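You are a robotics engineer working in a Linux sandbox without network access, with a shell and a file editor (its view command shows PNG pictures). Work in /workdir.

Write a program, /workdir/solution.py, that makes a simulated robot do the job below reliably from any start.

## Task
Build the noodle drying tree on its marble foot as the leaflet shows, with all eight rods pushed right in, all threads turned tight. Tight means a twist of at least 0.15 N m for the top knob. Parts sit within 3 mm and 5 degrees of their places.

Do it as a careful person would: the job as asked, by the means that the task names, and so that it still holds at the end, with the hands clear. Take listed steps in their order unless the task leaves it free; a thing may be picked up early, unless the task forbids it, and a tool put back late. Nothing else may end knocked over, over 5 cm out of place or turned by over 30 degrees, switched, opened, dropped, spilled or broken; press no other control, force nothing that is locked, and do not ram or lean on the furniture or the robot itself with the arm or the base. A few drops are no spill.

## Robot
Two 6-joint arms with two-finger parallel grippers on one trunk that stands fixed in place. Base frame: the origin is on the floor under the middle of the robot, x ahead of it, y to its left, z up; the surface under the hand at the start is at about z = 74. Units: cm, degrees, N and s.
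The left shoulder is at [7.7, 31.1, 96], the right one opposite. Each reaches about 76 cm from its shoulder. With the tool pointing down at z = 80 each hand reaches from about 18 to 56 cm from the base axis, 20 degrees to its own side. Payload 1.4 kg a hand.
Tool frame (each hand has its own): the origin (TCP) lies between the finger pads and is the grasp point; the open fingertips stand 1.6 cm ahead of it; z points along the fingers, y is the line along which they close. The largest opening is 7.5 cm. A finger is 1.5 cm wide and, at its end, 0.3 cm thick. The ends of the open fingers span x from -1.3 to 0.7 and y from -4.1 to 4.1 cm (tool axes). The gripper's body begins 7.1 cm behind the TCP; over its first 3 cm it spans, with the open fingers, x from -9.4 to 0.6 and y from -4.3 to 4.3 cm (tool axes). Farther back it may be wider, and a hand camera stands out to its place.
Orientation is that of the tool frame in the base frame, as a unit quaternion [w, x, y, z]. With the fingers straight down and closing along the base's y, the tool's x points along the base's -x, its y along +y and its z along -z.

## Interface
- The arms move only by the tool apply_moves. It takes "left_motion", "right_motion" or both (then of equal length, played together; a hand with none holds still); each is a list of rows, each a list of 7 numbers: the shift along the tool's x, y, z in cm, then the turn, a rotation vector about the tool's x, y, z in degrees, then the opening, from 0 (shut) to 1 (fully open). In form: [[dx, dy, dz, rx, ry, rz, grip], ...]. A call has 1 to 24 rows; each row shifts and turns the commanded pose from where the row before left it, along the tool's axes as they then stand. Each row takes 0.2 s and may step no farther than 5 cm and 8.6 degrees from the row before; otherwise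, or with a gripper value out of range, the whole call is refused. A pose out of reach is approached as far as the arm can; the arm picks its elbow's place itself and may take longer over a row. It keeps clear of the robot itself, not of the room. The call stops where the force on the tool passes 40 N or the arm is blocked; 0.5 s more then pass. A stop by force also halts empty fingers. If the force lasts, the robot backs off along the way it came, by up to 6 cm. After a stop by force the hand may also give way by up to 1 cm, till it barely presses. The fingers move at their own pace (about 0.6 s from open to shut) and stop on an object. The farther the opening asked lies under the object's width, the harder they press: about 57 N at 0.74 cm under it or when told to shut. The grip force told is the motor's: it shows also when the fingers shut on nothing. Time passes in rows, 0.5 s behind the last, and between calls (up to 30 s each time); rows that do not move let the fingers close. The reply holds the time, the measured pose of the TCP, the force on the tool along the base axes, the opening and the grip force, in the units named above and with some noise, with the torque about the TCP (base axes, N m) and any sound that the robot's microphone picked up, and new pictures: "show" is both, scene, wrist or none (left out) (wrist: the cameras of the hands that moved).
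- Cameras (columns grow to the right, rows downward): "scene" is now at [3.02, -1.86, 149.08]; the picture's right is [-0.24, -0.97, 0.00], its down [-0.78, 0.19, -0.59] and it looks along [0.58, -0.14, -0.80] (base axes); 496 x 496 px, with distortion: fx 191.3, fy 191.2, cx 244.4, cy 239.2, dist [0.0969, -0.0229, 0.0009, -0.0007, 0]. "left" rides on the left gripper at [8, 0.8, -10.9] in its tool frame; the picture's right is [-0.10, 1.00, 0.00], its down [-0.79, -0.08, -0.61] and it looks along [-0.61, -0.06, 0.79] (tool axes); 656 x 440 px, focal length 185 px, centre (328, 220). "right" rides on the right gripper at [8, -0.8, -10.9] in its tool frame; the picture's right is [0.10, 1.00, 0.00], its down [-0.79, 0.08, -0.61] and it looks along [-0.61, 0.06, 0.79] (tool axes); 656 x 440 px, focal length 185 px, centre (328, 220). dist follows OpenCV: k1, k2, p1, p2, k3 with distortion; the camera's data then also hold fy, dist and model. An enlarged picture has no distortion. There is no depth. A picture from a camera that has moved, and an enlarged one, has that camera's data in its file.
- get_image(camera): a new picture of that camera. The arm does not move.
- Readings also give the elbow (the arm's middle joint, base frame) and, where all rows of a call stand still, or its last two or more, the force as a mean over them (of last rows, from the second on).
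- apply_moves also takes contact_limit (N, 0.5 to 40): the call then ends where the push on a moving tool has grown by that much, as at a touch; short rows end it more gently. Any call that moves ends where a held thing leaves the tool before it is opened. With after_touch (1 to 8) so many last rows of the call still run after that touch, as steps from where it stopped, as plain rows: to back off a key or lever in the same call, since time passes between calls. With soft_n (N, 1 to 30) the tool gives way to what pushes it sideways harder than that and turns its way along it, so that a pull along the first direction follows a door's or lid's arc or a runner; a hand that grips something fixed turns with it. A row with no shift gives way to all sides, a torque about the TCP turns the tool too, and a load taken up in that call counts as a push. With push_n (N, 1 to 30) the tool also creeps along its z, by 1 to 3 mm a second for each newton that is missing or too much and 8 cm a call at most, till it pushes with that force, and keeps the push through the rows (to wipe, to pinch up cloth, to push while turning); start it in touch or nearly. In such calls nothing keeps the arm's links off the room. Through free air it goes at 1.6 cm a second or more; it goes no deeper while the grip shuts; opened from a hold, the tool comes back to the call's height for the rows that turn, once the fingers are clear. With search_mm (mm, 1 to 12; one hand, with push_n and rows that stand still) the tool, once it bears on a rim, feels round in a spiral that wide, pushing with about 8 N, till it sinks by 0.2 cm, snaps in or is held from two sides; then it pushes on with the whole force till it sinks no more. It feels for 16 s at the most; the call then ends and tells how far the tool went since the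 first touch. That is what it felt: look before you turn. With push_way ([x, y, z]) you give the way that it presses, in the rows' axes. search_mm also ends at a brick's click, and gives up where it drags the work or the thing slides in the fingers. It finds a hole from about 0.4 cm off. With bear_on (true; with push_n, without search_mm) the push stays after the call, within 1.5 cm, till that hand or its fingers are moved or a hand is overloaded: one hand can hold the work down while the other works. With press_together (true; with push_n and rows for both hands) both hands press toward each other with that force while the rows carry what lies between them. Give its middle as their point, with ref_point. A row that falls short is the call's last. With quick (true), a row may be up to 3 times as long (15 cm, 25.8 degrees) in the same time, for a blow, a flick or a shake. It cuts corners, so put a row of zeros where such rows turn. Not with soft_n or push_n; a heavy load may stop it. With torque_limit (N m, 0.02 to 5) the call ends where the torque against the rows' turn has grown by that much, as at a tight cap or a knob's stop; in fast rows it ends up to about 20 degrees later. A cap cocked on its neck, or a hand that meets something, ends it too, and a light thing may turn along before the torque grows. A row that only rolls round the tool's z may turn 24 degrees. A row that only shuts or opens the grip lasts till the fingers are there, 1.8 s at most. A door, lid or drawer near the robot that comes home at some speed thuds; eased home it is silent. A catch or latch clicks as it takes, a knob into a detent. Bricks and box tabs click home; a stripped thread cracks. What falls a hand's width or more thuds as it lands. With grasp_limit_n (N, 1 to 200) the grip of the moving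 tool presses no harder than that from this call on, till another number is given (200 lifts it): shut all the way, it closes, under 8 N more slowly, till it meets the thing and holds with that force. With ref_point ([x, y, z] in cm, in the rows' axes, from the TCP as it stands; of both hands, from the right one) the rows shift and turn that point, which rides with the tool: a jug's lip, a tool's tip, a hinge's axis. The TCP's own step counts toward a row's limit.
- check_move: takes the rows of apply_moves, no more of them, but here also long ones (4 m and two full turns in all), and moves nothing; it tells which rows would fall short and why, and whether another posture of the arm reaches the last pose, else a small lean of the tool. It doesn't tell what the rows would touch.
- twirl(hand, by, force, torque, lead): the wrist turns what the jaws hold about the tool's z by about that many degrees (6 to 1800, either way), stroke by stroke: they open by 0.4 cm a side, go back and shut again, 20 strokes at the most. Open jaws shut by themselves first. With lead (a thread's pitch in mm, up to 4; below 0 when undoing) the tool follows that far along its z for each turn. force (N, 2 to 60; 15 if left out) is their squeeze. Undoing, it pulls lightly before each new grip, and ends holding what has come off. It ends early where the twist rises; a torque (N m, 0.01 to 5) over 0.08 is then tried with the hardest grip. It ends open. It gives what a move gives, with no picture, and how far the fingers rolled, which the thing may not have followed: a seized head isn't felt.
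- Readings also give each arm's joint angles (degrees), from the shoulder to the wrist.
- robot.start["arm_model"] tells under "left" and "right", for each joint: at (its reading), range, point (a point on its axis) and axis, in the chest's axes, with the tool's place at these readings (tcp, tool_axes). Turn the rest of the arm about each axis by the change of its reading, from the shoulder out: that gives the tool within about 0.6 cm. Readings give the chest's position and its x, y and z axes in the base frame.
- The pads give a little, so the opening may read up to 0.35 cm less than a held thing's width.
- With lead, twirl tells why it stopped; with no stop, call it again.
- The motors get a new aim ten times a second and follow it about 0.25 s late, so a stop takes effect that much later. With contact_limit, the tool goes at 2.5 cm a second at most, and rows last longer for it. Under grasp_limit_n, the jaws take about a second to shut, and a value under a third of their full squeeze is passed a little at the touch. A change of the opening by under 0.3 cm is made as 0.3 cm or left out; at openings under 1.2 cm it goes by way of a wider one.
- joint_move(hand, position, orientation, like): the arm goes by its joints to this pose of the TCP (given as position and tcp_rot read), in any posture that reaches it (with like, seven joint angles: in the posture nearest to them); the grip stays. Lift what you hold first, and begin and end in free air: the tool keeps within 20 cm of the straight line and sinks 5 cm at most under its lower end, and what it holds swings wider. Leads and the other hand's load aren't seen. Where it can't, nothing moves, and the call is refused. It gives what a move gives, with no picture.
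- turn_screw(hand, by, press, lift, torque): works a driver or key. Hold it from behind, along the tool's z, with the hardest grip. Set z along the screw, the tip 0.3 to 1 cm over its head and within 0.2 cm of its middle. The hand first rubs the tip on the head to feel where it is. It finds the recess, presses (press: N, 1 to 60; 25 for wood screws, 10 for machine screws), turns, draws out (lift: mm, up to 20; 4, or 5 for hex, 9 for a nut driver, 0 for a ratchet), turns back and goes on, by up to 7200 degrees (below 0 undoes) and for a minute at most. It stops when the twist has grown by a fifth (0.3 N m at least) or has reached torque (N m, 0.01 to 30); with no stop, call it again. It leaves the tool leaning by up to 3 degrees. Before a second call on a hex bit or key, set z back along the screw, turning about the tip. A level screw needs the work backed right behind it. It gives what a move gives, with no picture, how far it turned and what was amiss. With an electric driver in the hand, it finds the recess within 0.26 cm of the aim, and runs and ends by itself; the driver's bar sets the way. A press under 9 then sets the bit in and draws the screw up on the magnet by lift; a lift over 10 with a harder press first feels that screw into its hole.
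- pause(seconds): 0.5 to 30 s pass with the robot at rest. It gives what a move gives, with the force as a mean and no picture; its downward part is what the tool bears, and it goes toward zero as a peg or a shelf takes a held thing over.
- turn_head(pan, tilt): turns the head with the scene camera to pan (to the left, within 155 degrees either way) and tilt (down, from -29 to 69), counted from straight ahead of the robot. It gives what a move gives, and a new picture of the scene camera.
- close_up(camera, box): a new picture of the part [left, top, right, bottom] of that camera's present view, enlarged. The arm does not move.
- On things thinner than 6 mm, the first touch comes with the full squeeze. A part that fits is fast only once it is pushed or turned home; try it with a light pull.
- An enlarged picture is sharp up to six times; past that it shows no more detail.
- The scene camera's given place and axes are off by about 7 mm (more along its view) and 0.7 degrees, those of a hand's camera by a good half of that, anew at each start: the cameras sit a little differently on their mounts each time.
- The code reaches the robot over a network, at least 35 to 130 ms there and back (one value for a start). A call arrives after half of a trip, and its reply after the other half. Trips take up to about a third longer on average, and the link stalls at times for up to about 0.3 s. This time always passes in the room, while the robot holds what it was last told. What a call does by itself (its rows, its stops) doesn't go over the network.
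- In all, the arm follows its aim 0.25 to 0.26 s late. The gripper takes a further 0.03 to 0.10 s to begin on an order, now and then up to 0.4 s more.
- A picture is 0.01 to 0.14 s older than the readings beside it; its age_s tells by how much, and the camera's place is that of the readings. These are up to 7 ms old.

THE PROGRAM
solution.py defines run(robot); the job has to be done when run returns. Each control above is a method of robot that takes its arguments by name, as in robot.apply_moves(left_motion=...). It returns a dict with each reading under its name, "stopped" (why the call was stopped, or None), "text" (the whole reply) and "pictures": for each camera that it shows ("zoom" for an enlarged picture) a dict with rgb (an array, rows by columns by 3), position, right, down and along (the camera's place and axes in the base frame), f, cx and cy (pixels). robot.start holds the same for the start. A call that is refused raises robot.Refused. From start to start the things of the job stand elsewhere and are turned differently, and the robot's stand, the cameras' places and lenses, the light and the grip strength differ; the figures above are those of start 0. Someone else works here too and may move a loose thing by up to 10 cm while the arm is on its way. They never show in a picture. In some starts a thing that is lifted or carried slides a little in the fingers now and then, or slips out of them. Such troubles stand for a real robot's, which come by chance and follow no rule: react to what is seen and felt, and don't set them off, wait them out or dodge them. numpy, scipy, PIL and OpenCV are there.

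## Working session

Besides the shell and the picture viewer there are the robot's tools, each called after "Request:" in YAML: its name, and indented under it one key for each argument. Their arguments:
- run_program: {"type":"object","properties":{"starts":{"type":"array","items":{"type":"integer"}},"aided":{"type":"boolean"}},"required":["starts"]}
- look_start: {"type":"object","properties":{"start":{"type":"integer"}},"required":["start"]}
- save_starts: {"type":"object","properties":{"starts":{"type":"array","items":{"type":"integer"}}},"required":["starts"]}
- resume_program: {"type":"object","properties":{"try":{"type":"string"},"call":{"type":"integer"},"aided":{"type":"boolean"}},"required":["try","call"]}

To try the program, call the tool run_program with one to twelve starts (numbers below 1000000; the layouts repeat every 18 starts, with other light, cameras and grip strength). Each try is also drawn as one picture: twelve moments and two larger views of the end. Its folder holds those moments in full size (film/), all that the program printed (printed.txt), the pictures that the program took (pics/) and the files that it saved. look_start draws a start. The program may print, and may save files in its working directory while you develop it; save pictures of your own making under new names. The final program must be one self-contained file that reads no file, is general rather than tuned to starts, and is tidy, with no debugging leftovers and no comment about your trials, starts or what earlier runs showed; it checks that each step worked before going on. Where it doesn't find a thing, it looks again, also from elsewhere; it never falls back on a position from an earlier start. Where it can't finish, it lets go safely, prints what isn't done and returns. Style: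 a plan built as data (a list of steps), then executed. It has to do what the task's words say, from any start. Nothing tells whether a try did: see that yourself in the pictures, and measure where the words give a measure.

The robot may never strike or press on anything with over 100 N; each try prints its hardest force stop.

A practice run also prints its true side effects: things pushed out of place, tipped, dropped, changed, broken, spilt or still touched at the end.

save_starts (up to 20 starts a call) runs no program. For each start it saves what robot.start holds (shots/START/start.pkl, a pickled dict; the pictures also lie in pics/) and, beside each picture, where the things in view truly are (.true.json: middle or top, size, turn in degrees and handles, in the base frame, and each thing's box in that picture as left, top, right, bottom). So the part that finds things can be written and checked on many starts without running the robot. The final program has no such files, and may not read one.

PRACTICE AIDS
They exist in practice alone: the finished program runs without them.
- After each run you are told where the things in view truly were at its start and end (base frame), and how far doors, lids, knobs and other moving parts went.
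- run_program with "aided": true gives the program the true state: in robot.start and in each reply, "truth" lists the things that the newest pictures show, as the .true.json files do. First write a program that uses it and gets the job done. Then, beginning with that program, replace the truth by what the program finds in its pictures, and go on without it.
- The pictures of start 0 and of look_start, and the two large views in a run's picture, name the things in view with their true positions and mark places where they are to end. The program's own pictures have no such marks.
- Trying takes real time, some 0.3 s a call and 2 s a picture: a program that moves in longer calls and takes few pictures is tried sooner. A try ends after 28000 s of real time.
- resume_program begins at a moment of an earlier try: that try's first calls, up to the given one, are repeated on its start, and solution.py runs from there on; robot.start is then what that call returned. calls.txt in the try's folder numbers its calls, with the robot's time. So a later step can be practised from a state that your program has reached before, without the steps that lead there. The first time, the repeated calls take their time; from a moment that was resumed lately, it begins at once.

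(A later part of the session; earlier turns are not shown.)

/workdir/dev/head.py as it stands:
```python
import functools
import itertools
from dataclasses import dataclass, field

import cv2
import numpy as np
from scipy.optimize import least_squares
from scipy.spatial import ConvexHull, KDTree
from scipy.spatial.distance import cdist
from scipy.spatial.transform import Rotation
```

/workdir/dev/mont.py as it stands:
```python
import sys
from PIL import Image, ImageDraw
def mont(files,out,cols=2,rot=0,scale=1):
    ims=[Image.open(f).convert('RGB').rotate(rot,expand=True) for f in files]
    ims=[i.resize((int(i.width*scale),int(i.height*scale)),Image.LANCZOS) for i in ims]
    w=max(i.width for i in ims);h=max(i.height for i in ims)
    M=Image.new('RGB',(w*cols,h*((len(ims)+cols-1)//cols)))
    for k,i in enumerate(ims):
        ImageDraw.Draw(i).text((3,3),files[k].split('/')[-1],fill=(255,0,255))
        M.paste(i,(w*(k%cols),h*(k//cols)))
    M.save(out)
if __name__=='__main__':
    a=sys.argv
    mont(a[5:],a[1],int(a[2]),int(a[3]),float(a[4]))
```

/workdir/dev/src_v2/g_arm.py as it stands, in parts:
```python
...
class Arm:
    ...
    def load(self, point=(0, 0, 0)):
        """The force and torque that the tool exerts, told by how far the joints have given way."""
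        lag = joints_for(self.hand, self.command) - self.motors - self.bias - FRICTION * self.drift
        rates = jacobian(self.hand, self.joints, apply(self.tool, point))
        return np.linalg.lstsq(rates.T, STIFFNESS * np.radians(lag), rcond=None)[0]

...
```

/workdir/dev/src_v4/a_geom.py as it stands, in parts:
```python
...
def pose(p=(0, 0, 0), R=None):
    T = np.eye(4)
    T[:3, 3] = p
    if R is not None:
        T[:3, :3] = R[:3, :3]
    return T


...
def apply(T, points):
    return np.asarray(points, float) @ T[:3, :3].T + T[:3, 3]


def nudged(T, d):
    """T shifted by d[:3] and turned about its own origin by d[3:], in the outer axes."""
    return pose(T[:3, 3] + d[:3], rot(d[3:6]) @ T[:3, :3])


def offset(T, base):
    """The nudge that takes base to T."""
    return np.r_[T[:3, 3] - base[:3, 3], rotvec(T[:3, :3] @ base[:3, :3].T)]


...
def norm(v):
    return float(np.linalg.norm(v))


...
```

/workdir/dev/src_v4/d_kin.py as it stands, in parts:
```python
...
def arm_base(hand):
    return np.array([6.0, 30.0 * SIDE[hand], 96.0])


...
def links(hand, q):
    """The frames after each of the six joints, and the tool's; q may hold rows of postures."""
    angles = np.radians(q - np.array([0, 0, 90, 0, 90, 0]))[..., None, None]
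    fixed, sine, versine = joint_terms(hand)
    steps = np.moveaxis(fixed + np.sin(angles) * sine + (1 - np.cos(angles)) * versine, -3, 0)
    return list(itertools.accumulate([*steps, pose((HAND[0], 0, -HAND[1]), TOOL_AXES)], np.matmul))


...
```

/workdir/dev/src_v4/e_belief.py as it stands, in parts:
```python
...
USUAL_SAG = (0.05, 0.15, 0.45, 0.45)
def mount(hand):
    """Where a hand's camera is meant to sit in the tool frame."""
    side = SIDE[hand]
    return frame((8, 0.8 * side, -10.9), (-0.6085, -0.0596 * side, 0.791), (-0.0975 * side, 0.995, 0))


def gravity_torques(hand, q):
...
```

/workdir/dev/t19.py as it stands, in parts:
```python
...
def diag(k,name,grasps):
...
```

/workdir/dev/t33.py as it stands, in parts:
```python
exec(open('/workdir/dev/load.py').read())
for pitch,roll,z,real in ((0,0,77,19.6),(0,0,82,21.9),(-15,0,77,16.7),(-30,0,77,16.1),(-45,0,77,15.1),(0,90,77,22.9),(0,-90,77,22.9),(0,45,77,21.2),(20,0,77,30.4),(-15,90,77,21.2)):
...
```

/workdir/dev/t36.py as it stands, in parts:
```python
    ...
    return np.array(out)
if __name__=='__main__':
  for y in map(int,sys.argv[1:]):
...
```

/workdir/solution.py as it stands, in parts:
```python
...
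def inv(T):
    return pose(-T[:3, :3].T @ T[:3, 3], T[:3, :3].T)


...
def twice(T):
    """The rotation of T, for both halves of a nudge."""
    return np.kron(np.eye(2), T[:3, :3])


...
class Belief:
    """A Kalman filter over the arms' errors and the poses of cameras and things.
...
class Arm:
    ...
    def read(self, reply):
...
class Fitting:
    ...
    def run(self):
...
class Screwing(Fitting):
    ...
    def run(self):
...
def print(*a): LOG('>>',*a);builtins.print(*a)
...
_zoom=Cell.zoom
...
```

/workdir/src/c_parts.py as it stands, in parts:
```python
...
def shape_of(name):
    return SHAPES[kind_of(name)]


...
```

Request:
run_program:
  starts: [42]

```text
start 42: the program ran to its end; ended at 727 s after 448 calls; force stops 0; side effects: none; picture: runs/024_start42/film.png
truly, at the start (base frame, cm): marble foot middle [47.5, -0.2, 75.6], turned -88.0 degrees; noodle post middle [55.7, -28.2, 76.2], turned -84.0 degrees; dark hub middle [36.8, -16.0, 76.3], turned 28.0 degrees; hub spacer middle [50.3, -40.0, 76.7], turned -116.0 degrees; red hub middle [36.0, -36.5, 76.3], turned 83.0 degrees; drying rod middle [32.8, 24.6, 76.3], turned 7.0 degrees; drying rod middle [36.2, 25.0, 76.3], turned 7.0 degrees; drying rod middle [39.6, 25.4, 76.3], turned 7.0 degrees; drying rod middle [42.9, 25.8, 76.3], turned 7.0 degrees; drying rod middle [46.3, 26.2, 76.3], turned 7.0 degrees; drying rod middle [49.7, 26.6, 76.3], turned 7.0 degrees; drying rod middle [53.1, 27.0, 76.3], turned 7.0 degrees; drying rod middle [56.5, 27.4, 76.3], turned 7.0 degrees; lifting stick middle [50.1, -27.5, 76.3], turned -73.0 degrees; top knob middle [35.1, -44.4, 76.7], turned -172.0 degrees; post board middle [45.8, -29.5, 74.9], turned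 -84.0 degrees
truly, at the end (base frame, cm): marble foot middle [47.5, -0.2, 75.6], turned -88.0 degrees; noodle post middle [55.7, -28.2, 76.2], turned -83.0 degrees; dark hub middle [36.8, -16.0, 76.3], turned 28.0 degrees; hub spacer middle [50.3, -40.0, 76.7], turned -116.0 degrees; red hub middle [36.0, -36.5, 76.3], turned 83.0 degrees; drying rod middle [32.8, 24.6, 76.3], turned 7.0 degrees; drying rod middle [36.2, 25.0, 76.3], turned 7.0 degrees; drying rod middle [39.6, 25.4, 76.3], turned 7.0 degrees; drying rod middle [42.9, 25.8, 76.3], turned 7.0 degrees; drying rod middle [46.3, 26.2, 76.3], turned 7.0 degrees; drying rod middle [49.7, 26.6, 76.3], turned 7.0 degrees; drying rod middle [53.1, 27.0, 76.3], turned 7.0 degrees; drying rod middle [56.5, 27.4, 76.3], turned 7.0 degrees; lifting stick middle [42.7, -5.4, 82.0], turned 2.0 degrees; top knob middle [35.1, -44.4, 76.7], turned -172.0 degrees
Done: stand the lifting stick in the foot.
Trouble: the post is not where it was.
Trouble: the post is not where it was.
Trouble: the post is not where it was.
Trouble: the post is not where it was.
Trouble: the post is not where it was.
Trouble: the post is not where it was.
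Stopped: the post is not where it was.
Not done: stand the post in the foot.
Not done: slide the dark hub onto the post.
Not done: slide the spacer onto the post.
Not done: slide the red hub onto the post.
Not done: screw the knob on tight.
Not done: push four rods into the dark hub.
Not done: push four rods into the red hub.
```

```bash
cd /workdir; cat runs/024_start42/dbg.txt | cut -c1-170 | head -150
```

```text
 search1 c21 scene foot mark 0.97 [46.08 -0.31 75.43] tilt 1
  fit2 c21 scene foot sup 0.95 n 333 d [-0.01 -0.    0.01  0.04  0.08  0.01]
 search3 c21 scene post board mark 0.75 [ 44.96 -29.9   74.14] tilt 0
  fit4 c21 scene post board sup 0.72 n 336 d [-0.04  0.01  0.03  0.04  0.03 -0.14]
 search5 c21 scene rod board mark 0.89 [44.37 25.41 74.51] tilt 0
  fit6 c21 scene rod board sup 0.82 n 285 d [ 0.    0.   -0.    0.    0.01 -0.  ]
 search7 c21 scene leaflet mark 0.91 [ 67.85 -35.06  76.82] tilt 0
  fit8 c21 scene leaflet sup 0.94 n 131 d [-0.02  0.01  0.02 -0.04  0.01 -0.03]
  fit9 c21 scene rod 1 sup 0.57 n 183 d [-0.01 -0.01  0.02  0.06  0.01  0.03]
  fit10 c21 scene rod 2 sup 0.59 n 182 d [ 0.   -0.    0.03  0.21  0.02 -0.18]
  fit11 c21 scene rod 3 sup 0.82 n 182 d [-0.01 -0.01  0.02  0.02  0.    0.01]
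  fit12 c21 scene rod 4 sup 0.77 n 182 d [-0.   -0.    0.01  0.01  0.    0.01]
  fit13 c21 scene rod 5 sup 0.68 n 182 d [-0.01 -0.    0.02  0.07  0.01  0.04]
  fit14 c21 scene rod 6 sup 0.83 n 182 d [-0.01 -0.    0.02  0.1   0.01  0.06]
  fit15 c21 scene rod 7 sup 0.77 n 182 d [ 0.    0.   -0.    0.01  0.    0.  ]
  fit16 c21 scene rod 8 sup 0.46 n 178 d [-0.09  0.03 -0.63  0.15  0.02  0.1 ]
 search17 c21 scene stick mark 0.77 [ 49.53 -26.81  75.84] tilt 90
  fit18 c21 scene stick sup 0.88 n 399 d [ 0.01 -0.01 -0.01  0.03 -0.09  0.02]
 search19 c21 scene red hub mark 0.88 [ 35.25 -37.02  76.23] tilt 0
  fit20 c21 scene red hub sup 0.90 n 358 d [ 0.   -0.   -0.01 -0.02  0.01  0.08]
 search21 c21 scene dark hub mark 0.87 [ 36.19 -16.52  76.29] tilt 1
  fit22 c21 scene dark hub sup 0.80 n 394 d [-0.    0.01  0.    0.23 -0.04  0.15]
 search23 c21 scene knob mark 0.84 [ 34.51 -45.28  76.2 ] tilt 86
  fit24 c21 scene knob sup 0.70 n 241 d [ 0.01 -0.02 -0.03  0.07  0.06  0.08]
 search25 c21 scene post mark 0.71 [ 55.04 -28.84  76.1 ] tilt 90
  fit26 c21 scene post sup 0.84 n 639 d [ 0.   -0.   -0.    0.   -0.11 -0.01]
 search27 c21 scene spacer mark 0.87 [ 49.39 -40.6   76.71] tilt 0
  fit28 c21 scene spacer sup 0.83 n 337 d [-0.    0.    0.01 -0.04 -0.04  0.33]
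  fit29 c24 left  foot sup 0.88 n 396 d [ 0.04  0.76 -0.61 -1.06  1.16  2.65]
  fit30 c26 left  foot sup 0.86 n 405 d [-0.04  0.27 -0.07  0.06  0.32  0.26]
  fit31 c28 left  foot sup 0.90 n 404 d [-0.11 -0.24  0.03 -0.71  0.28 -0.35]
  fit32 c32 right foot sup 0.91 n 314 d [-2.15 -2.12 -2.45 -5.99  6.61  4.87]
  fit33 c34 right foot sup 0.83 n 378 d [-0.46  0.64 -0.1   0.74  1.74  0.61]
  fit34 c36 right foot sup 0.83 n 394 d [0.11 0.14 0.23 0.43 0.14 0.28]
== checkpoint stick [0] call 36
  fit35 c38 right foot sup 0.79 n 127 d [-0.1  -0.04 -0.04 -0.16  0.02  0.14]
  fit36 c38 right post board sup 0.97 n 77 d [ 0.31  0.15 -0.29  0.13  0.03  0.43]
  fit37 c38 right dark hub sup 0.82 n 231 d [0.02 0.06 0.06 0.56 0.28 0.08]
  fit38 c38 right post sup 0.83 n 616 d [ 0.01  0.02 -0.02 -0.1  -0.09  0.08]
  fit39 c38 right spacer sup 0.82 n 288 d [-0.02  0.03  0.07 -0.1   0.24  0.34]
 search40 c38 right stick mark 0.82 [ 52.01 -25.1   76.17] tilt 91
  fit41 c38 right stick sup 0.84 n 393 d [-0.   -0.    0.   -0.    0.1   0.01]
TAKE c38 cpu27 stick right cost 1.50 [-1.26  0.    8.34] lean 75
  fit42 c40 right stick sup 0.89 n 273 d [ 0.41  0.2   0.02 -0.44 -0.25 -0.33]
  fit43 c42 right stick sup 0.90 n 273 d [ 0.03  0.06 -0.04 -0.18  0.29  0.01]
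c47 t74 cpu28 taken right p [ 52.68 -28.36  82.1 ] F [ 3.5 -0.7 -1.3] gap 0.89 [-0.08 -0.    0.05  0.01 -0.09 -0.01]
  fit44 c49 right foot sup 0.87 n 266 d [-0.06 -0.13 -0.06  0.21  0.18 -0.44]
  fit45 c49 right stick sup 0.90 n 152 d [ 0.59  0.03 -0.18  0.25 -2.85 -0.01]
  fit46 c52 left  foot sup 0.89 n 222 d [ 0.51  0.25  0.02  0.06 -0.48  0.2 ]
  fit47 c52 left  stick sup 0.97 n 128 d [-0.25 -0.1   0.06 -0.11  1.19 -0.02]
  fit48 c54 right foot sup 0.73 n 203 d [-0.05  0.18  0.05  0.1   0.08  0.05]
  fit49 c54 right stick sup 0.98 n 48 d [ 0.02  0.01 -0.02 -0.01 -0.09 -0.01]
  fit50 c55 left  foot sup 0.86 n 126 d [-0.11  0.   -0.02 -0.3   0.17  0.01]
  fit51 c55 left  stick sup 0.97 n 76 d [-0.05 -0.07  0.02 -0.02  0.02  0.75]
c55 t87 cpu30 lined right p [42.71 -4.63 86.09] F [ 0.6 -0.2  1. ] gap 0.89 [-0.12 -0.18  2.66 -0.02  0.19  0.04] doubt [0.02 0.02 0.01 0.16 0.2  0.31]
c58 t91 cpu30  push 0.5 n7 right p [42.67 -4.47 84.45] F [ 0.6 -0.3 -0.3] gap 0.89 [-0.09  0.01  1.02  0.16 -0.15  0.2 ]
c59 t93 cpu30  push 1.0 n4 right p [42.74 -4.43 83.47] F [-0.8  0.2  2.2] gap 0.89 [-0.1  -0.01  0.03 -0.15  0.39 -0.05]
c60 t94 cpu30  push 1.0 n4 right p [42.79 -4.43 83.48] F [-2.7 -0.6  4. ] gap 0.89 [ 0.07  0.03  0.06  0.15 -0.4   0.  ]
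c61 t96 cpu30  push 4.0 n4 right p [42.83 -4.53 83.46] F [-3.1 -1.9  7.5] gap 0.89 [ 0.14 -0.13  0.04 -0.18 -0.7  -0.29]
c62 t97 cpu30  push 7.0 n4 right p [42.86 -4.57 83.48] F [-2.5 -0.5  9. ] gap 0.89 [ 0.17 -0.16  0.07 -0.05 -0.69 -0.62]
  fit52 c66 right foot sup 0.78 n 277 d [ 0.01  0.07  0.12  0.27 -0.26  0.08]
  fit53 c66 right stick sup 0.95 n 225 d [ 0.1   0.05  0.36 -0.42  1.88 -0.28]
  fit54 c67 left  foot sup 0.88 n 207 d [-0.06 -0.02 -0.02  0.    0.09 -0.04]
  fit55 c67 left  stick sup 0.97 n 179 d [-0.11  0.   -0.16  0.17 -1.57  1.77]
c67 t100 cpu30 CHECK stick right p [39.58 -4.5  84.76] F [ 2.1  1.5 -0.7] gap 2.59 [-0.07  0.04  0.16 -0.27  0.09  1.43] doubt [0.03 0.03 0.03]
>> Done: stand the lifting stick in the foot.
== checkpoint post [0] call 67
  fit56 c70 right post board sup 0.91 n 52 d [-0.04 -0.02 -0.17  0.05  0.13  0.06]
  fit57 c70 right spacer sup 0.88 n 326 d [-0.21 -0.03 -0.05 -0.26  0.15  0.11]
 search58 c70 right post mark 0.92 [ 57.91 -26.53  76.12] tilt 90
  fit59 c70 right post sup 0.89 n 599 d [ 0.01  0.   -0.   -0.01 -0.14 -0.05]
TAKE c70 cpu39 post right cost 2.75 [-1.    0.    8.91] lean 95
  fit60 c72 right post sup 0.18 n 401 d [ 0.56  0.12 -0.18 -0.42 -0.11 -0.82]
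>> Trouble: the post is not where it was.
 search61 c91 scene post mark 0.57 [22.12 12.2  75.24] tilt 90
  fit62 c91 scene post sup 0.56 n 604 d [-0.    0.    0.04 -0.08 -0.3   0.  ]
== checkpoint post [0] call 91
  fit63 c94 right rod board sup 0.80 n 64 d [ 0.05  0.11  0.35  0.47  0.02 -0.  ]
  fit64 c94 right rod 1 sup 0.68 n 192 d [-0.03 -0.01  0.04 -0.33  0.04 -0.24]
  fit65 c94 right rod 2 sup 0.72 n 167 d [ 0.   -0.01 -0.01 -0.51 -0.04 -0.31]
 search66 c94 right post mark 0.40 [23.52  8.74 75.03] tilt 90
 search67 c114 scene post mark 0.58 [22.01 -3.95 75.19] tilt 90
  fit68 c114 scene post sup 0.45 n 604 d [-0.03  0.    0.12  0.02 -0.01  0.3 ]
  fit69 c117 left  post board sup 0.86 n 70 d [ 0.2  -0.01  0.16  0.06 -0.24  0.07]
  fit70 c117 left  red hub sup 0.76 n 311 d [-0.04 -0.08 -0.08 -0.26  0.07  0.07]
  fit71 c117 left  dark hub sup 0.87 n 357 d [ 0.    0.05 -0.06 -0.26  0.16  0.04]
 search72 c117 left  post mark 0.26 [24.12 14.58 74.86] tilt 89
  fit73 c119 left  foot sup 0.85 n 329 d [-0.04 -0.12  0.11 -0.21 -0.21 -0.15]
  fit74 c119 left  rod board sup 0.97 n 46 d [-0.07  0.01  0.05  0.01  0.   -0.01]
 search75 c119 left  post mark 0.34 [23.24 -5.08 74.88] tilt 90
  fit76 c121 left  foot sup 0.82 n 97 d [ 0.28  0.28  0.01  0.23 -0.2   0.29]
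  fit77 c121 left  rod board sup 0.79 n 155 d [ 0.09  0.03  0.08  0.14  0.06 -0.19]
  fit78 c121 left  rod 1 sup 0.83 n 168 d [-0.09 -0.02  0.06  0.04 -0.08  0.27]
  fit79 c121 left  rod 2 sup 0.82 n 168 d [-0.06 -0.02  0.03 -0.03 -0.09  0.23]
  fit80 c121 left  rod 3 sup 0.89 n 168 d [-0.07 -0.03  0.04 -0.4  -0.05 -0.06]
  fit81 c121 left  rod 4 sup 0.79 n 168 d [-0.04 -0.02  0.02 -0.32 -0.06 -0.08]
  fit82 c121 left  rod 5 sup 0.84 n 150 d [-0.02 -0.02 -0.03 -0.63 -0.04 -0.3 ]
 search83 c121 left  post mark 0.15 [40.98 27.34 76.94] tilt 90
  fit84 c124 right foot sup 0.78 n 255 d [-0.11 -0.02 -0.17 -0.17 -0.06  0.18]
  fit85 c124 right post board sup 0.72 n 42 d [-0.04 -0.06  0.01  0.01 -0.05  0.09]
  fit86 c124 right rod board sup 0.70 n 60 d [ 0.05 -0.02 -0.12 -0.06  0.09 -0.08]
  fit87 c124 right dark hub sup 0.84 n 369 d [ 0.02 -0.05  0.08  0.02 -0.26  0.1 ]
 search88 c124 right post mark 0.10 [ 36.8  -20.2   76.13] tilt 90
  fit89 c127 left  foot sup 0.88 n 282 d [-0.07  0.17 -0.14  0.05  0.08 -0.01]
  fit90 c127 left  post board sup 0.66 n 56 d [ 0.03  0.01 -0.06  0.01  0.05  0.05]
  fit91 c127 left  rod board sup 0.98 n 36 d [-0.   -0.02 -0.01  0.    0.01  0.05]
 search92 c127 left  post mark 0.45 [44.33 19.25 76.11] tilt 90
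  fit93 c129 left  rod board sup 0.68 n 151 d [ 0.01  0.27  0.    0.14 -0.03  0.04]
  fit94 c129 left  rod 1 sup 0.77 n 137 d [ 0.    0.03 -0.04 -0.07 -0.03 -0.24]
  fit95 c129 left  rod 2 sup 0.74 n 165 d [ 0.    0.01  0.01  0.01  0.02 -0.07]
  fit96 c129 left  rod 3 sup 0.79 n 182 d [-0.02 -0.02  0.07 -0.14  0.05 -0.17]
  fit97 c129 left  rod 4 sup 0.75 n 183 d [ 0.   -0.    0.   -0.18  0.04 -0.19]
  fit98 c129 left  rod 5 sup 0.76 n 150 d [ 0.   -0.    0.   -0.23  0.05 -0.23]
 search99 c129 left  post mark 0.17 [41.33 32.95 77.06] tilt 90
  fit100 c132 right foot sup 0.59 n 92 d [-0.03 -0.08 -0.13 -0.16  0.01  0.  ]
  fit101 c132 right post board sup 0.75 n 130 d [ 0.06 -0.11  0.03 -0.2  -0.11  0.06]
  fit102 c132 right red hub sup 0.87 n 382 d [-0.02 -0.05 -0.01  0.14 -0.28  0.05]
  fit103 c132 right dark hub sup 0.90 n 318 d [-0.06  0.   -0.03  0.09 -0.18  0.06]
  fit104 c132 right knob sup 0.80 n 125 d [ 0.03 -0.04  0.01  0.33  0.39 -1.4 ]
 search105 c132 right post mark 0.20 [ 34.63 -28.09  76.13] tilt 90
  fit106 c135 left  foot sup 0.81 n 97 d [-0.03  0.02 -0.15  0.17  0.16 -0.04]
  fit107 c135 left  rod board sup 0.97 n 64 d [-0.03  0.05 -0.05 -0.1   0.05 -0.01]
  fit108 c135 left  rod 4 sup 0.91 n 167 d [-0.02 -0.02  0.01 -0.01 -0.01  0.04]
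  fit109 c135 left  rod 5 sup 0.85 n 168 d [ 0.03  0.01 -0.01 -0.45  0.   -0.43]
  fit110 c135 left  rod 6 sup 0.89 n 168 d [ 0.04 -0.02 -0.01 -0.98 -0.22 -0.8 ]
  fit111 c135 left  rod 7 sup 0.89 n 168 d [-0.02 -0.05  0.08 -0.02  0.05 -0.18]
  fit112 c135 left  rod 8 sup 0.42 n 160 d [ 0.09  0.07 -0.07  0.26  0.06  0.06]
 search113 c135 left  post mark 0.09 [43.21 23.9  76.83] tilt 90
  fit114 c138 right foot sup 0.79 n 281 d [-0.06  0.01 -0.12 -0.18  0.32  0.07]
  fit115 c138 right post board sup 0.67 n 51 d [-0.    0.   -0.02  0.01  0.03  0.04]
 search116 c138 right post mark 0.06 [ 44.85 -19.37  76.4 ] tilt 90
  fit117 c141 left  rod board sup 0.97 n 68 d [-0.11  0.23 -0.11  0.28  0.21  0.18]
  fit118 c141 left  rod 6 sup 0.86 n 93 d [-0.04  0.01  0.04  0.04 -0.06  0.1 ]
  fit119 c141 left  rod 7 sup 0.77 n 104 d [-0.01  0.   -0.01 -0.01 -0.08  0.16]
  fit120 c141 left  rod 8 sup 0.51 n 114 d [ 0.28  0.13 -0.21  0.64 -0.5   0.54]
 search121 c141 left  post mark 0.08 [52.46 29.67 76.86] tilt 90
  fit122 c144 right post board sup 0.86 n 112 d [ 0.11 -0.15 -0.05  0.03 -0.06 -0.14]
  fit123 c144 right spacer sup 0.78 n 339 d [-0.05  0.04  0.08 -0.05  0.25  0.06]
 search124 c144 right post mark 0.90 [ 57.81 -26.07  76.11] tilt 90
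  fit125 c144 right post sup 0.87 n 612 d [ 0.    0.   -0.   -0.01 -0.04 -0.01]
  fit126 c145 right post board sup 0.95 n 79 d [-0.04 -0.03  0.    0.12  0.36  0.06]
  fit127 c145 right spacer sup 0.80 n 339 d [-0.04  0.04  0.06 -0.02  0.11  0.01]
 search128 c145 right post mark 0.89 [ 57.83 -26.06  76.12] tilt 90
  fit129 c145 right post sup 0.87 n 612 d [-0. -0.  0.  0. -0.  0.]
TAKE c145 cpu73 post right cost 3.10 [-1.    0.    8.91] lean 95
  fit130 c147 right post sup 0.29 n 377 d [ 0.   -0.06  0.05  0.36 -0.09  0.55]
>> Trouble: the post is not where it was.
 search131 c166 scene post mark 0.58 [ 22.29 -15.93  75.24] tilt 90
  fit132 c166 scene post sup 0.43 n 651 d [ 0.01  0.01  0.03 -0.07 -0.14  0.05]
== checkpoint post [0] call 166
```

```bash
cd /workdir/runs/024_start42; python3 ../../dev/mont.py /tmp/a.png 2 0 1 fit_059.jpg fit_060.jpg fit_130.jpg fit_042.jpg; grep -A1 TAKE dbg.txt | cut -c1-150
```

```text
TAKE c38 cpu27 stick right cost 1.50 [-1.26  0.    8.34] lean 75
  fit42 c40 right stick sup 0.89 n 273 d [ 0.41  0.2   0.02 -0.44 -0.25 -0.33]
--
TAKE c70 cpu39 post right cost 2.75 [-1.    0.    8.91] lean 95
  fit60 c72 right post sup 0.18 n 401 d [ 0.56  0.12 -0.18 -0.42 -0.11 -0.82]
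--
TAKE c145 cpu73 post right cost 3.10 [-1.    0.    8.91] lean 95
  fit130 c147 right post sup 0.29 n 377 d [ 0.   -0.06  0.05  0.36 -0.09  0.55]
--
TAKE c222 cpu108 post right cost 3.12 [-1.    0.    8.91] lean 95
  fit195 c224 right post sup 0.19 n 374 d [-0.07 -0.01  0.03  0.04  0.02  0.01]
--
TAKE c295 cpu143 post right cost 3.19 [-1.    0.    8.91] lean 95
  fit256 c297 right post sup 0.23 n 375 d [-0.16 -0.03  0.09  0.24  0.05  0.24]
--
TAKE c372 cpu177 post right cost 3.24 [-1.    0.    8.91] lean 95
  fit321 c374 right post sup 0.24 n 377 d [ 0.01 -0.    0.01  0.04 -0.    0.08]
--
TAKE c445 cpu213 post right cost 3.23 [-1.    0.    8.91] lean 95
  fit382 c447 right post sup 0.21 n 399 d [-0.25 -0.03  0.14  0.27  0.07  0.19]
```

View /tmp/a.png

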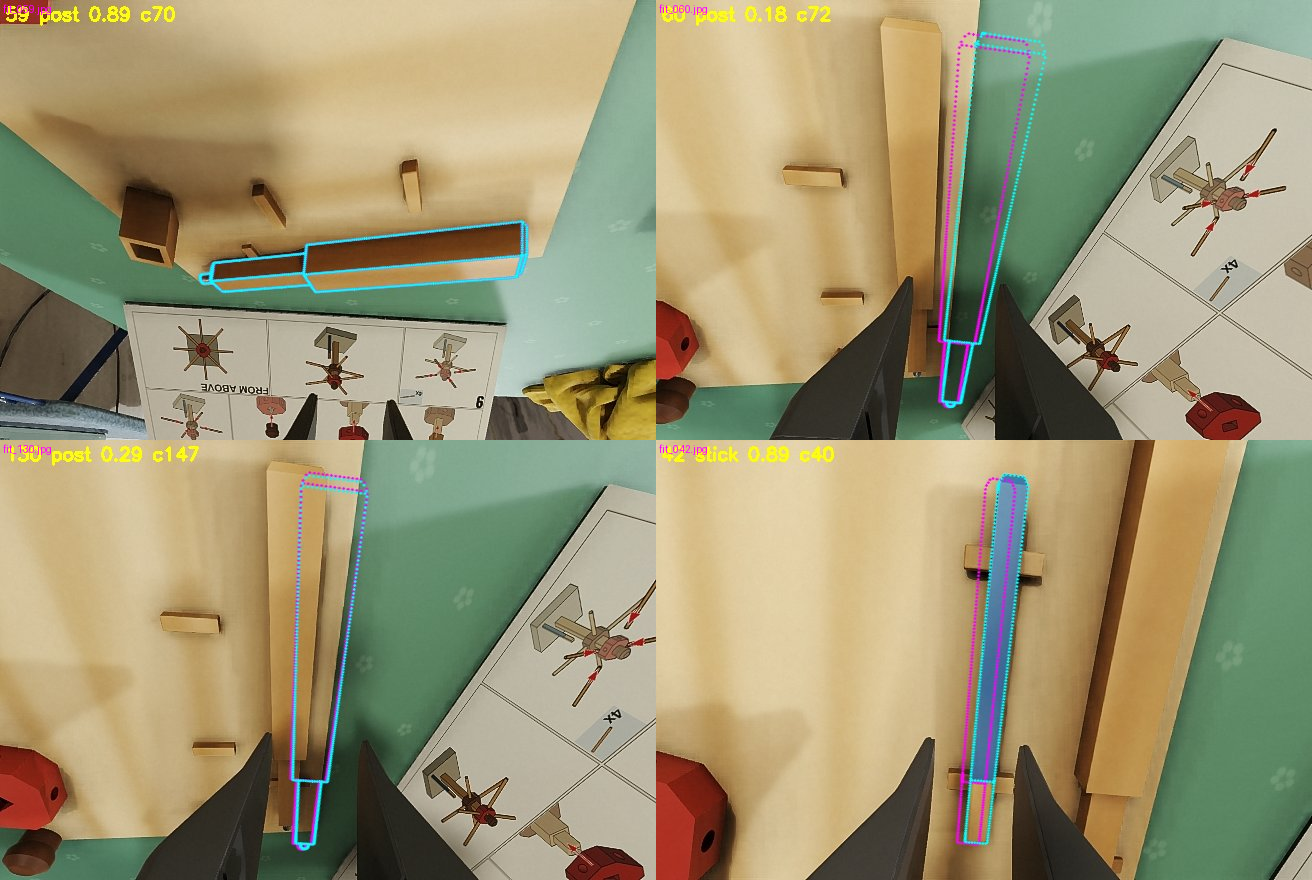

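```bash
cd /workdir; cat dev/load.py; ls runs/024_start42/pics | head -30; head -30 runs/024_start42/calls.txt; cat dev/cmp.py
```

```text
import glob,json,pickle,os
exec(open('/workdir/dev/head.py').read())
for _f in sorted(glob.glob('/workdir/src/*.py')):
    exec(compile(open(_f).read(),_f,'exec'))
from PIL import Image
np.set_printoptions(precision=3,suppress=True,linewidth=170)
def loadpic(path):
    d=json.load(open(path[:-4]+'.json')); d['rgb']=np.array(Image.open(path).convert('RGB')); return d
def rawcam(p):
    R=np.column_stack([p['right'],p['down'],p['along']]); u,_,v=np.linalg.svd(R); return pose(p['position'],u@v)
def loadview(path):
    p=loadpic(path); return View(p,rawcam(p))
def draw(view,items,scale=1):
    im=cv2.resize(view.rgb,None,fx=scale,fy=scale,interpolation=cv2.INTER_CUBIC)
    for k,(shape,T) in enumerate(items):
        pts,_=view.visible(shape,T)
        for u in view.project(apply(T,pts)):
            cv2.circle(im,tuple(np.round(((u+.5)*scale-.5)*16).astype(int).tolist()),14,[(0,255,255),(255,0,255),(255,255,0),(0,255,0)][k%4],-1,cv2.LINE_AA,4)
    return im
def sheet(ims,out='/tmp/a.png',cols=3,scale=1,flip=False):
    ims=[cv2.resize(i[::-1,::-1] if flip else i,None,fx=scale,fy=scale,interpolation=cv2.INTER_AREA) for i in ims]
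    h=max(i.shape[0] for i in ims);w=max(i.shape[1] for i in ims);cols=min(cols,len(ims))
    M=np.zeros((h*((len(ims)+cols-1)//cols),w*cols,3),np.uint8)
    for k,i in enumerate(ims): M[h*(k//cols):h*(k//cols)+i.shape[0],w*(k%cols):w*(k%cols)+i.shape[1]]=i
    Image.fromarray(M).save(out)
def loadrun(run):
    """list of (index,name,kw,reading,{cam:pic})"""
    log=pickle.load(open(f'{run}/log.pkl','rb'))
    files={}
    for f in sorted(glob.glob(f'{run}/pics/*.png')):
        files.setdefault(os.path.basename(f)[4:-4] if os.path.basename(f)[3]=='_' else os.path.basename(f)[5:-4],[]).append(f)
    for k in files: files[k].sort(key=lambda f:int(os.path.basename(f).split('_')[0]))
    out=[];last=None
    for i,(n,kw,d) in enumerate(log):
        if 'right_position' in d: last=d
        pics={c:files[c].pop(0) for c in d['pictures']}
        out.append((i,n,kw,last,pics))
    return out
def dimfit(make,dims,free,obs,iters=3,reach=3,verbose=True):
    """obs: list of [views,T]; fits dims[free] and every T"""
    dims=dict(dims)
    for it in range(iters):
        sh=make(**dims); data=[]
        for o in obs:
            o[1]=refine(o[0],sh,o[1],o[1],firmness(1,5),(reach,2,1.2)).pose
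            for v in o[0]:
                pts,tg=v.visible(sh,o[1]); px,nr=v.trace(o[1],pts,tg)
                if len(pts)==0: continue
                g,w=nearest_edges(v,px,nr,reach); data.append((o,v,px+nr*g[:,None],nr,w,pts))
        def res(sh):
            r=[]
            for o,v,m,nr,w,p0 in data:
                pts,tg=sh.outline(apply(inv(o[1]),v.camera[:3,3])); px,n2=v.trace(o[1],pts,tg)
                D=np.linalg.norm(p0[:,None]-pts[None],axis=2)+3*(1-np.abs(nr@n2.T)); j=D.argmin(1)
                r.append(((m-px[j])*n2[j]).sum(1)*np.sign((nr*n2[j]).sum(1)))
            return np.concatenate(r)
        r0=res(sh); Jd=np.array([(r0-res(make(**{**dims,k:dims[k]+.01})))/.01 for k in free]).T
        Jd[np.abs(Jd)>400]=0
        Jp=np.zeros((len(r0),6*len(obs)));a=0
        for o,v,m,nr,w,p0 in data:
            k=[x is o for x in obs].index(True); Jp[a:a+len(w),6*k:6*k+6]=v.rates(o[1],p0,nr); a+=len(w)
        J=np.hstack([Jd,Jp]);w=np.concatenate([d[4] for d in data]);x=np.zeros(J.shape[1])
        for _ in range(10):
            t=w/(1+((r0-J@x)/(reach*.4))**2)**2; H=J.T@(J*t[:,None])+np.eye(len(x))*1e-1; x=np.linalg.solve(H,J.T@(t*r0))
        for i,k in enumerate(free): dims[k]+=x[i]
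        for k,o in enumerate(obs): o[1]=nudged(o[1],x[len(free)+6*k:][:6])
        sd=np.sqrt(np.diag(np.linalg.inv(H)))
        if verbose and it==iters-1: print({k:(round(float(dims[k]),3),round(float(sd[i]),3)) for i,k in enumerate(free)},'rms',np.sqrt((t*(r0-J@x)**2).sum()/t.sum()).round(2))
    return dims
def shots(run):
    """call -> (view, shot)"""
    S=pickle.load(open(f'{run}/shots.pkl','rb'));log=pickle.load(open(f'{run}/log.pkl','rb'))
    files=sorted(glob.glob(f'{run}/pics/*_zoom.png'),key=lambda f:int(os.path.basename(f).split('_')[0]))
    calls=[i for i,(n,kw,d) in enumerate(log) if 'zoom' in d['pictures']]
    m=dict(zip(calls,files));out={}
    for s in S:
        if s['call'] in m:
            v=View(loadpic(m[s['call']]),s['camera'],s['cam'])
            v.screens=[(gripper_shape(round(s['gaps'][h],1)),s['poses'][h],.3) for h in SIDE]
            out[s['call']]=(v,s)
    return out
000_left.json
000_left.png
000_right.json
000_right.png
000_scene.json
000_scene.png
006_zoom.json
006_zoom.png
007_zoom.json
007_zoom.png
008_zoom.json
008_zoom.png
009_zoom.json
009_zoom.png
010_zoom.json
010_zoom.png
011_zoom.json
011_zoom.png
012_zoom.json
012_zoom.png
013_zoom.json
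013_zoom.png
014_zoom.json
014_zoom.png
015_zoom.json
015_zoom.png
016_zoom.json
016_zoom.png
017_zoom.json
017_zoom.png
1 0.8 s apply_moves
2 1.6 s apply_moves
3 4.2 s apply_moves
4 6.9 s apply_moves
5 7.0 s close_up
6 7.0 s close_up
7 7.2 s close_up
8 7.2 s close_up
9 7.3 s close_up
10 7.4 s close_up
11 7.5 s close_up
12 7.6 s close_up
13 7.7 s close_up
14 7.8 s close_up
15 7.9 s close_up
16 8.0 s close_up
17 8.1 s close_up
18 8.2 s close_up
19 8.3 s close_up
20 8.4 s close_up
21 8.5 s close_up
22 29.4 s close_up
23 34.5 s apply_moves
24 34.6 s close_up
25 36.8 s apply_moves
26 36.9 s close_up
27 40.2 s apply_moves
28 40.3 s close_up
29 45.8 s apply_moves
30 45.9 s close_up
import sys,json,re,numpy as np,glob
np.set_printoptions(precision=1,suppress=True)
N={'foot':'marble foot','post':'noodle post','stick':'lifting stick','spacer':'hub spacer','knob':'top knob'}
for d in sys.argv[1:]:
    k=int(d.split('start')[1]);tr=json.load(open(f'/workdir/shots/{k%18}/pics/000_scene.true.json'))['things'];o=[]
    for l in open(d+'/dbg.txt'):
        m=re.match(r'END (.*) \[(.*)\] (\d+)',l)
        if m and not re.match('rod [2-7]|leaflet',m[1]):
            n=m[1];c=np.array(m[2].split(),float);t=[x for x in tr if x['name']==('drying rod' if n[-1].isdigit() else N.get(n,n))]
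            if t:
                x=min(t,key=lambda x:np.linalg.norm(c-x['centre']));o.append(f"{n} {c-x['centre']} {m[3]}/{x['tilt']}")
    print(k,k%18,'; '.join(o))
```

```bash
cd /workdir; cat > dev/replay.py <<'E'
"""replay a run with its own solution.py, recording every measurement -> run/meas.pkl"""
import sys,os,glob,json,pickle,re
import numpy as np
from PIL import Image
run_dir=os.path.abspath(sys.argv[1]);upto=int(sys.argv[2]) if len(sys.argv)>2 else 10**9
src=open(run_dir+'/solution.py').read().split('import pickle\nclass Rec')[0]
exec(compile(src,'sol','exec'))
log=pickle.load(open(run_dir+'/log.pkl','rb'))
files=sorted(glob.glob(run_dir+'/pics/*_zoom.png'),key=lambda f:int(os.path.basename(f).split('_')[0]))
class End(BaseException): pass
class R:
    class Refused(Exception): pass
    def __init__(s):
        s.i=0;s.start=log[0][2]
        for c,p in s.start['pictures'].items(): p['rgb']=np.array(Image.open(f'{run_dir}/pics/000_{c}.png').convert('RGB'))
    def __getattr__(s,n):
        def f(**kw):
            s.i+=1
            if s.i>=min(len(log),upto): raise End
            name,k,d=log[s.i];assert name==n,(s.i,name,n)
            d=dict(d);d['pictures']={c:dict(p,rgb=np.array(Image.open(files.pop(0)).convert('RGB'))) for c,p in d['pictures'].items()}
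            return d
        return f
M=[];robot=R()
_rel=Belief.relate
def rel(self,name,other,T,information,noise=0.0):
    B=twice(self[other]).T
    M.append(dict(call=robot.i,name=name,other=other,rel=inv(self[other])@T,info=B@information@B.T,noise=B@(noise+np.zeros((6,6)))@B.T,motors={h:q.copy() for h,q in self.motors.items()},
        parent=self.parents.get(name),T=T,cam=self[other],head=self.head,vals={k:v.copy() for k,v in self.values.items()},gap=0))
    _rel(self,name,other,T,information,noise)
Belief.relate=rel
try: run(robot)
except End: pass
except AssertionError as e: print('diverged',e)
pickle.dump(M,open(run_dir+'/meas.pkl','wb'));print(len(M),robot.i)
E
time python3 dev/replay.py runs/024_start42 & python3 dev/replay.py runs/016_start6 2>&1 | tail -3; wait
```

```text
    try: run(robot)
         ^^^
NameError: name 'run' is not defined
Done: stand the lifting stick in the foot.
Trouble: the post is not where it was.
Trouble: the post is not where it was.
Trouble: the post is not where it was.
Trouble: the post is not where it was.
Trouble: the post is not where it was.
Trouble: the post is not where it was.
Stopped: the post is not where it was.
Not done: stand the post in the foot.
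Not done: slide the dark hub onto the post.
Not done: slide the spacer onto the post.
Not done: slide the red hub onto the post.
Not done: screw the knob on tight.
Not done: push four rods into the dark hub.
Not done: push four rods into the red hub.
271 448
real	3m43.007s
user	3m40.823s
sys	0m4.547s
```

```bash
cd /workdir; cat > dev/batch.py <<'E'
exec(open('/workdir/dev/load.py').read())
import sys
def truth_of(k):
    return json.load(open(f'/workdir/shots/{k%18}/pics/000_scene.true.json'))['things']
N={'foot':'marble foot','post':'noodle post','stick':'lifting stick','spacer':'hub spacer','knob':'top knob'}
def load(run):
    M=pickle.load(open(run+'/meas.pkl','rb'))
    return [m for m in M if m['other'].endswith('camera')]
def extras(kind,q,tq):
    if kind=='none': return np.zeros((6,0))
    if kind=='scale': return np.diag((q-(0,20,90,0,90,0))/57.3)
    if kind=='play': return np.diag(np.tanh(tq/.02))[:,3:]
    if kind=='sag6': return np.diag(tq)[:,5:]*10
    if kind=='sincos': return np.hstack([np.diag(np.sin(np.radians(q))),np.diag(np.cos(np.radians(q)))])
def solve(run,k,hand,kinds=(),base=False,names=('foot','dark hub','red hub','spacer','post','post board','rod board'),verbose=True,local=(.03,.1)):
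    M=load(run);tr=truth_of(k)
    own=[m for m in M if m['name']==hand]
    M=[m for m in M if m['other']==hand+' camera' and m['name'] in names and m['parent'] is None]
    obj={}
    good=[]
    for m in M:
        t=[x for x in tr if x['name']==N.get(m['name'],m['name'])]
        mid=apply(m['T'],shape_of(m['name']).middle)
        if t and norm(mid-t[0]['centre'])>6: continue
        if m['name'] not in obj: obj[m['name']]=(m['T'],t[0] if t else None)
        if norm(offset(m['T'],obj[m['name']][0])[3:])<15: good.append(m)
    M=good;on=list(obj);calls=sorted({m['call'] for m in M})
    ne=sum(extras(x,np.zeros(6),np.zeros(6)).shape[1] for x in kinds)
    def tool(x,q):
        tq=gravity_torques(hand,q);E=np.hstack([np.zeros((6,0))]+[extras(e,q,tq) for e in kinds])
        T=links(hand,q+x[:6]+np.r_[0,x[6:10],0]*tq+E@x[22:22+ne])[-1]
        B=pose(arm_base(hand));return nudged(B,x[16:22])@inv(B)@T
    W=[np.linalg.cholesky(np.linalg.inv(np.linalg.inv(m['info']+np.eye(6)*1e-6)+m['noise'])).T for m in M]
    Q={m['call']:m['motors'][hand] for m in M}
    def cams(x): return {c:tool(x,Q[c])@nudged(mount(hand),x[10:16]) for c in calls}
    o0=22+ne;l0=o0+6*len(on)
    sd=np.r_[3,3,3,5,5,6,.1,.2,.5,.5,[.35]*3,[.3]*3,([1]*6 if base else [1e-3]*6),[2]*ne]
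    def res(x):
        C=cams(x);O={n:nudged(obj[n][0],x[o0+6*i:][:6]) for i,n in enumerate(on)};r=[]
        L={c:x[l0+6*i:][:6] for i,c in enumerate(calls)}
        C={c:C[c]@inv(mount(hand))@nudged(np.eye(4),L[c])@mount(hand) for c in calls}
        for m,w in zip(M,W): r.append(w@offset(m['rel'],inv(C[m['call']])@O[m['name']]))
        for n in on:
            t=obj[n][1];sh=shape_of(n);mid=apply(O[n],sh.middle)
            if t and 'board' not in n: r.append((mid-t['centre'])/.06)
            if n!='post': r.append(O[n][:2,2]*57.3/.1)
            if 'board' in n: r.append([(O[n][2,3]-75)/.05])
        for m in own[:1]:
            w=np.linalg.cholesky(np.linalg.inv(np.linalg.inv(m['info']+np.eye(6)*1e-6)+m['noise'])).T
            r.append(w@offset(m['rel'],inv(nudged(mount(hand),x[10:16]))))
        r.append((x[:o0]-np.r_[np.zeros(6),USUAL_SAG,np.zeros(12+ne)])/sd)
        r.append(x[l0:]/np.tile(np.repeat(local,3),len(calls)))
        return np.concatenate(r)
    x=np.zeros(l0+6*len(calls));x[:10]=M[-1]['vals'][hand][:10]
    s=least_squares(res,x,loss='soft_l1',f_scale=2,max_nfev=12);x=s.x
    L=x[l0:].reshape(-1,6)
    print(hand,kinds,base,'n',len(calls),len(M),'cost',round(s.cost),'zeros',x[:6].round(1),'sag',x[6:10].round(2),'cam',x[10:16].round(2),'base',x[16:22].round(2),'extra',x[22:o0].round(2),'\n    local rms',np.sqrt((L**2).mean(0)).round(2))
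    if verbose:
        for c,l in zip(calls,L): print('  ',c,Q[c].round(0),l.round(2),gravity_torques(hand,Q[c]).round(2),[m['name'] for m in M if m['call']==c])
    return x
if __name__=='__main__':
    run=sys.argv[1];k=int(run.split('start')[1]);hand=sys.argv[2]
    M=load(run)
    for m in M:
        if m['other']==hand+' camera' and m['call']<150 and m['name'] in ('foot','post'): print(m['call'],m['name'],m['vals'][hand][:10].round(2),apply(m['T'],shape_of(m['name']).middle).round(1))
    solve(run,k,hand,local=(.15,.5))
E
time python3 dev/batch.py runs/024_start42 right > /tmp/a.txt & python3 dev/batch.py runs/024_start42 left > /tmp/b.txt; wait; cut -c1-200 /tmp/a.txt; grep -v "^  " /tmp/b.txt | tail -12;  grep "local rms" /tmp/b.txt
```

```text
32 foot [0.   0.   0.   0.   0.   0.   0.05 0.15 0.45 0.45] [45.2 -2.7 73.2]
34 foot [ 0.69 -2.12  1.75 -6.5  -1.36  5.07 -0.01  0.22  0.41  0.45] [47.9  1.  75.5]
36 foot [ 0.53 -2.08  1.73 -7.6  -1.3   4.4   0.    0.22  0.41  1.  ] [48.8  0.7 75.8]
38 foot [ 0.51 -1.99  1.75 -7.7  -1.52  4.28  0.01  0.21  0.48  0.93] [48.4  0.3 75.9]
38 post [ 0.47 -2.05  1.16 -7.13 -1.53  4.23  0.05  0.17  0.53  0.95] [ 57.8 -27.   76.2]
49 foot [ 0.45 -1.97  1.19 -7.01 -1.52  4.07  0.07  0.1   0.3   1.  ] [49.   0.6 75.6]
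54 foot [ 0.88 -1.99  0.89 -6.89 -1.56  3.99  0.08  0.14  0.24  1.07] [48.7  1.3 75.7]
66 foot [ 0.79 -2.07  1.6  -6.87 -1.58  4.06  0.08  0.03  0.15  1.05] [48.8  1.1 75.8]
70 post [ 0.81 -2.14  1.94 -6.66 -1.58  4.15  0.1  -0.09  0.07  0.97] [ 57.9 -26.5  76.1]
124 foot [ 1.1  -2.03  1.9  -6.57 -1.46  4.26  0.09 -0.1   0.06  1.08] [48.7  1.3 75.4]
138 foot [ 1.35 -2.08  1.91 -6.64 -1.51  4.34  0.1  -0.1   0.1   1.07] [48.5  1.5 75.5]
144 post [ 1.41 -2.11  1.94 -6.6  -1.51  4.33  0.1  -0.1   0.11  1.13] [ 57.8 -26.1  76.1]
145 post [ 1.42 -2.12  1.95 -6.61 -1.5   4.35  0.1  -0.1   0.12  1.15] [ 57.8 -26.1  76.1]
24 foot [0.   0.   0.   0.   0.   0.   0.05 0.15 0.45 0.45] [47.  -0.1 75. ]
26 foot [ 0.53 -0.38 -0.62  0.27  1.07 -2.1   0.04  0.13  0.45  0.45] [47.   0.1 75.5]
28 foot [ 0.7   0.25 -1.4   0.71  1.13 -2.08  0.05  0.05  0.11  0.49] [47.3 -0.7 75.6]
52 foot [-1.35  1.16 -3.2   1.37  1.53 -2.33  0.08  0.    0.25  0.59] [49.6  1.1 75.7]
55 foot [-1.33  0.41 -1.25  0.44  1.64 -1.92  0.05 -0.02  0.37  0.53] [48.7  1.1 75.6]
67 foot [-1.28  0.52 -1.7   0.66  1.69 -1.99  0.06 -0.01  0.38  0.52] [48.8  1.  75.6]
119 foot [-1.36  0.55 -1.48  0.73  1.66 -2.02  0.05 -0.03  0.28  0.52] [48.8  1.  75.7]
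121 foot [-1.4   0.58 -1.43  0.61  1.67 -2.    0.04 -0.    0.24  0.42] [49.   1.5 75.7]
127 foot [-1.54  0.5  -1.26  0.51  1.54 -2.05  0.02  0.03  0.19  0.51] [48.7  1.4 75.5]
135 foot [-1.68  0.12 -0.9   0.5   1.47 -1.97  0.03  0.05  0.19  0.67] [48.7  1.3 75.3]Traceback (most recent call last):
  File "/workdir/dev/batch.py", line 66, in <module>
    solve(run,k,hand,local=(.15,.5))
    ~~~~~^^^^^^^^^^^^^^^^^^^^^^^^^^^
  File "/workdir/dev/batch.py", line 33, in solve
    W=[np.linalg.cholesky(np.linalg.inv(np.linalg.inv(m['info']+np.eye(6)*1e-6)+m['noise'])).T for m in M]
       ~~~~~~~~~~~~~~~~~~^^^^^^^^^^^^^^^^^^^^^^^^^^^^^^^^^^^^^^^^^^^^^^^^^^^^^^^^^^^^^^^^^^^
    r = gufunc(a, signature=signature)
    raise LinAlgError("Matrix is not positive definite")
numpy.linalg.LinAlgError: Matrix is not positive definite
Traceback (most recent call last):
  File "/workdir/dev/batch.py", line 66, in <module>
    solve(run,k,hand,local=(.15,.5))
    ~~~~~^^^^^^^^^^^^^^^^^^^^^^^^^^^
  File "/workdir/dev/batch.py", line 33, in solve
    W=[np.linalg.cholesky(np.linalg.inv(np.linalg.inv(m['info']+np.eye(6)*1e-6)+m['noise'])).T for m in M]
       ~~~~~~~~~~~~~~~~~~^^^^^^^^^^^^^^^^^^^^^^^^^^^^^^^^^^^^^^^^^^^^^^^^^^^^^^^^^^^^^^^^^^^
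numpy.linalg.LinAlgError: Matrix is not positive definite

real	0m0.729s
user	0m0.670s
sys	0m0.049s
```

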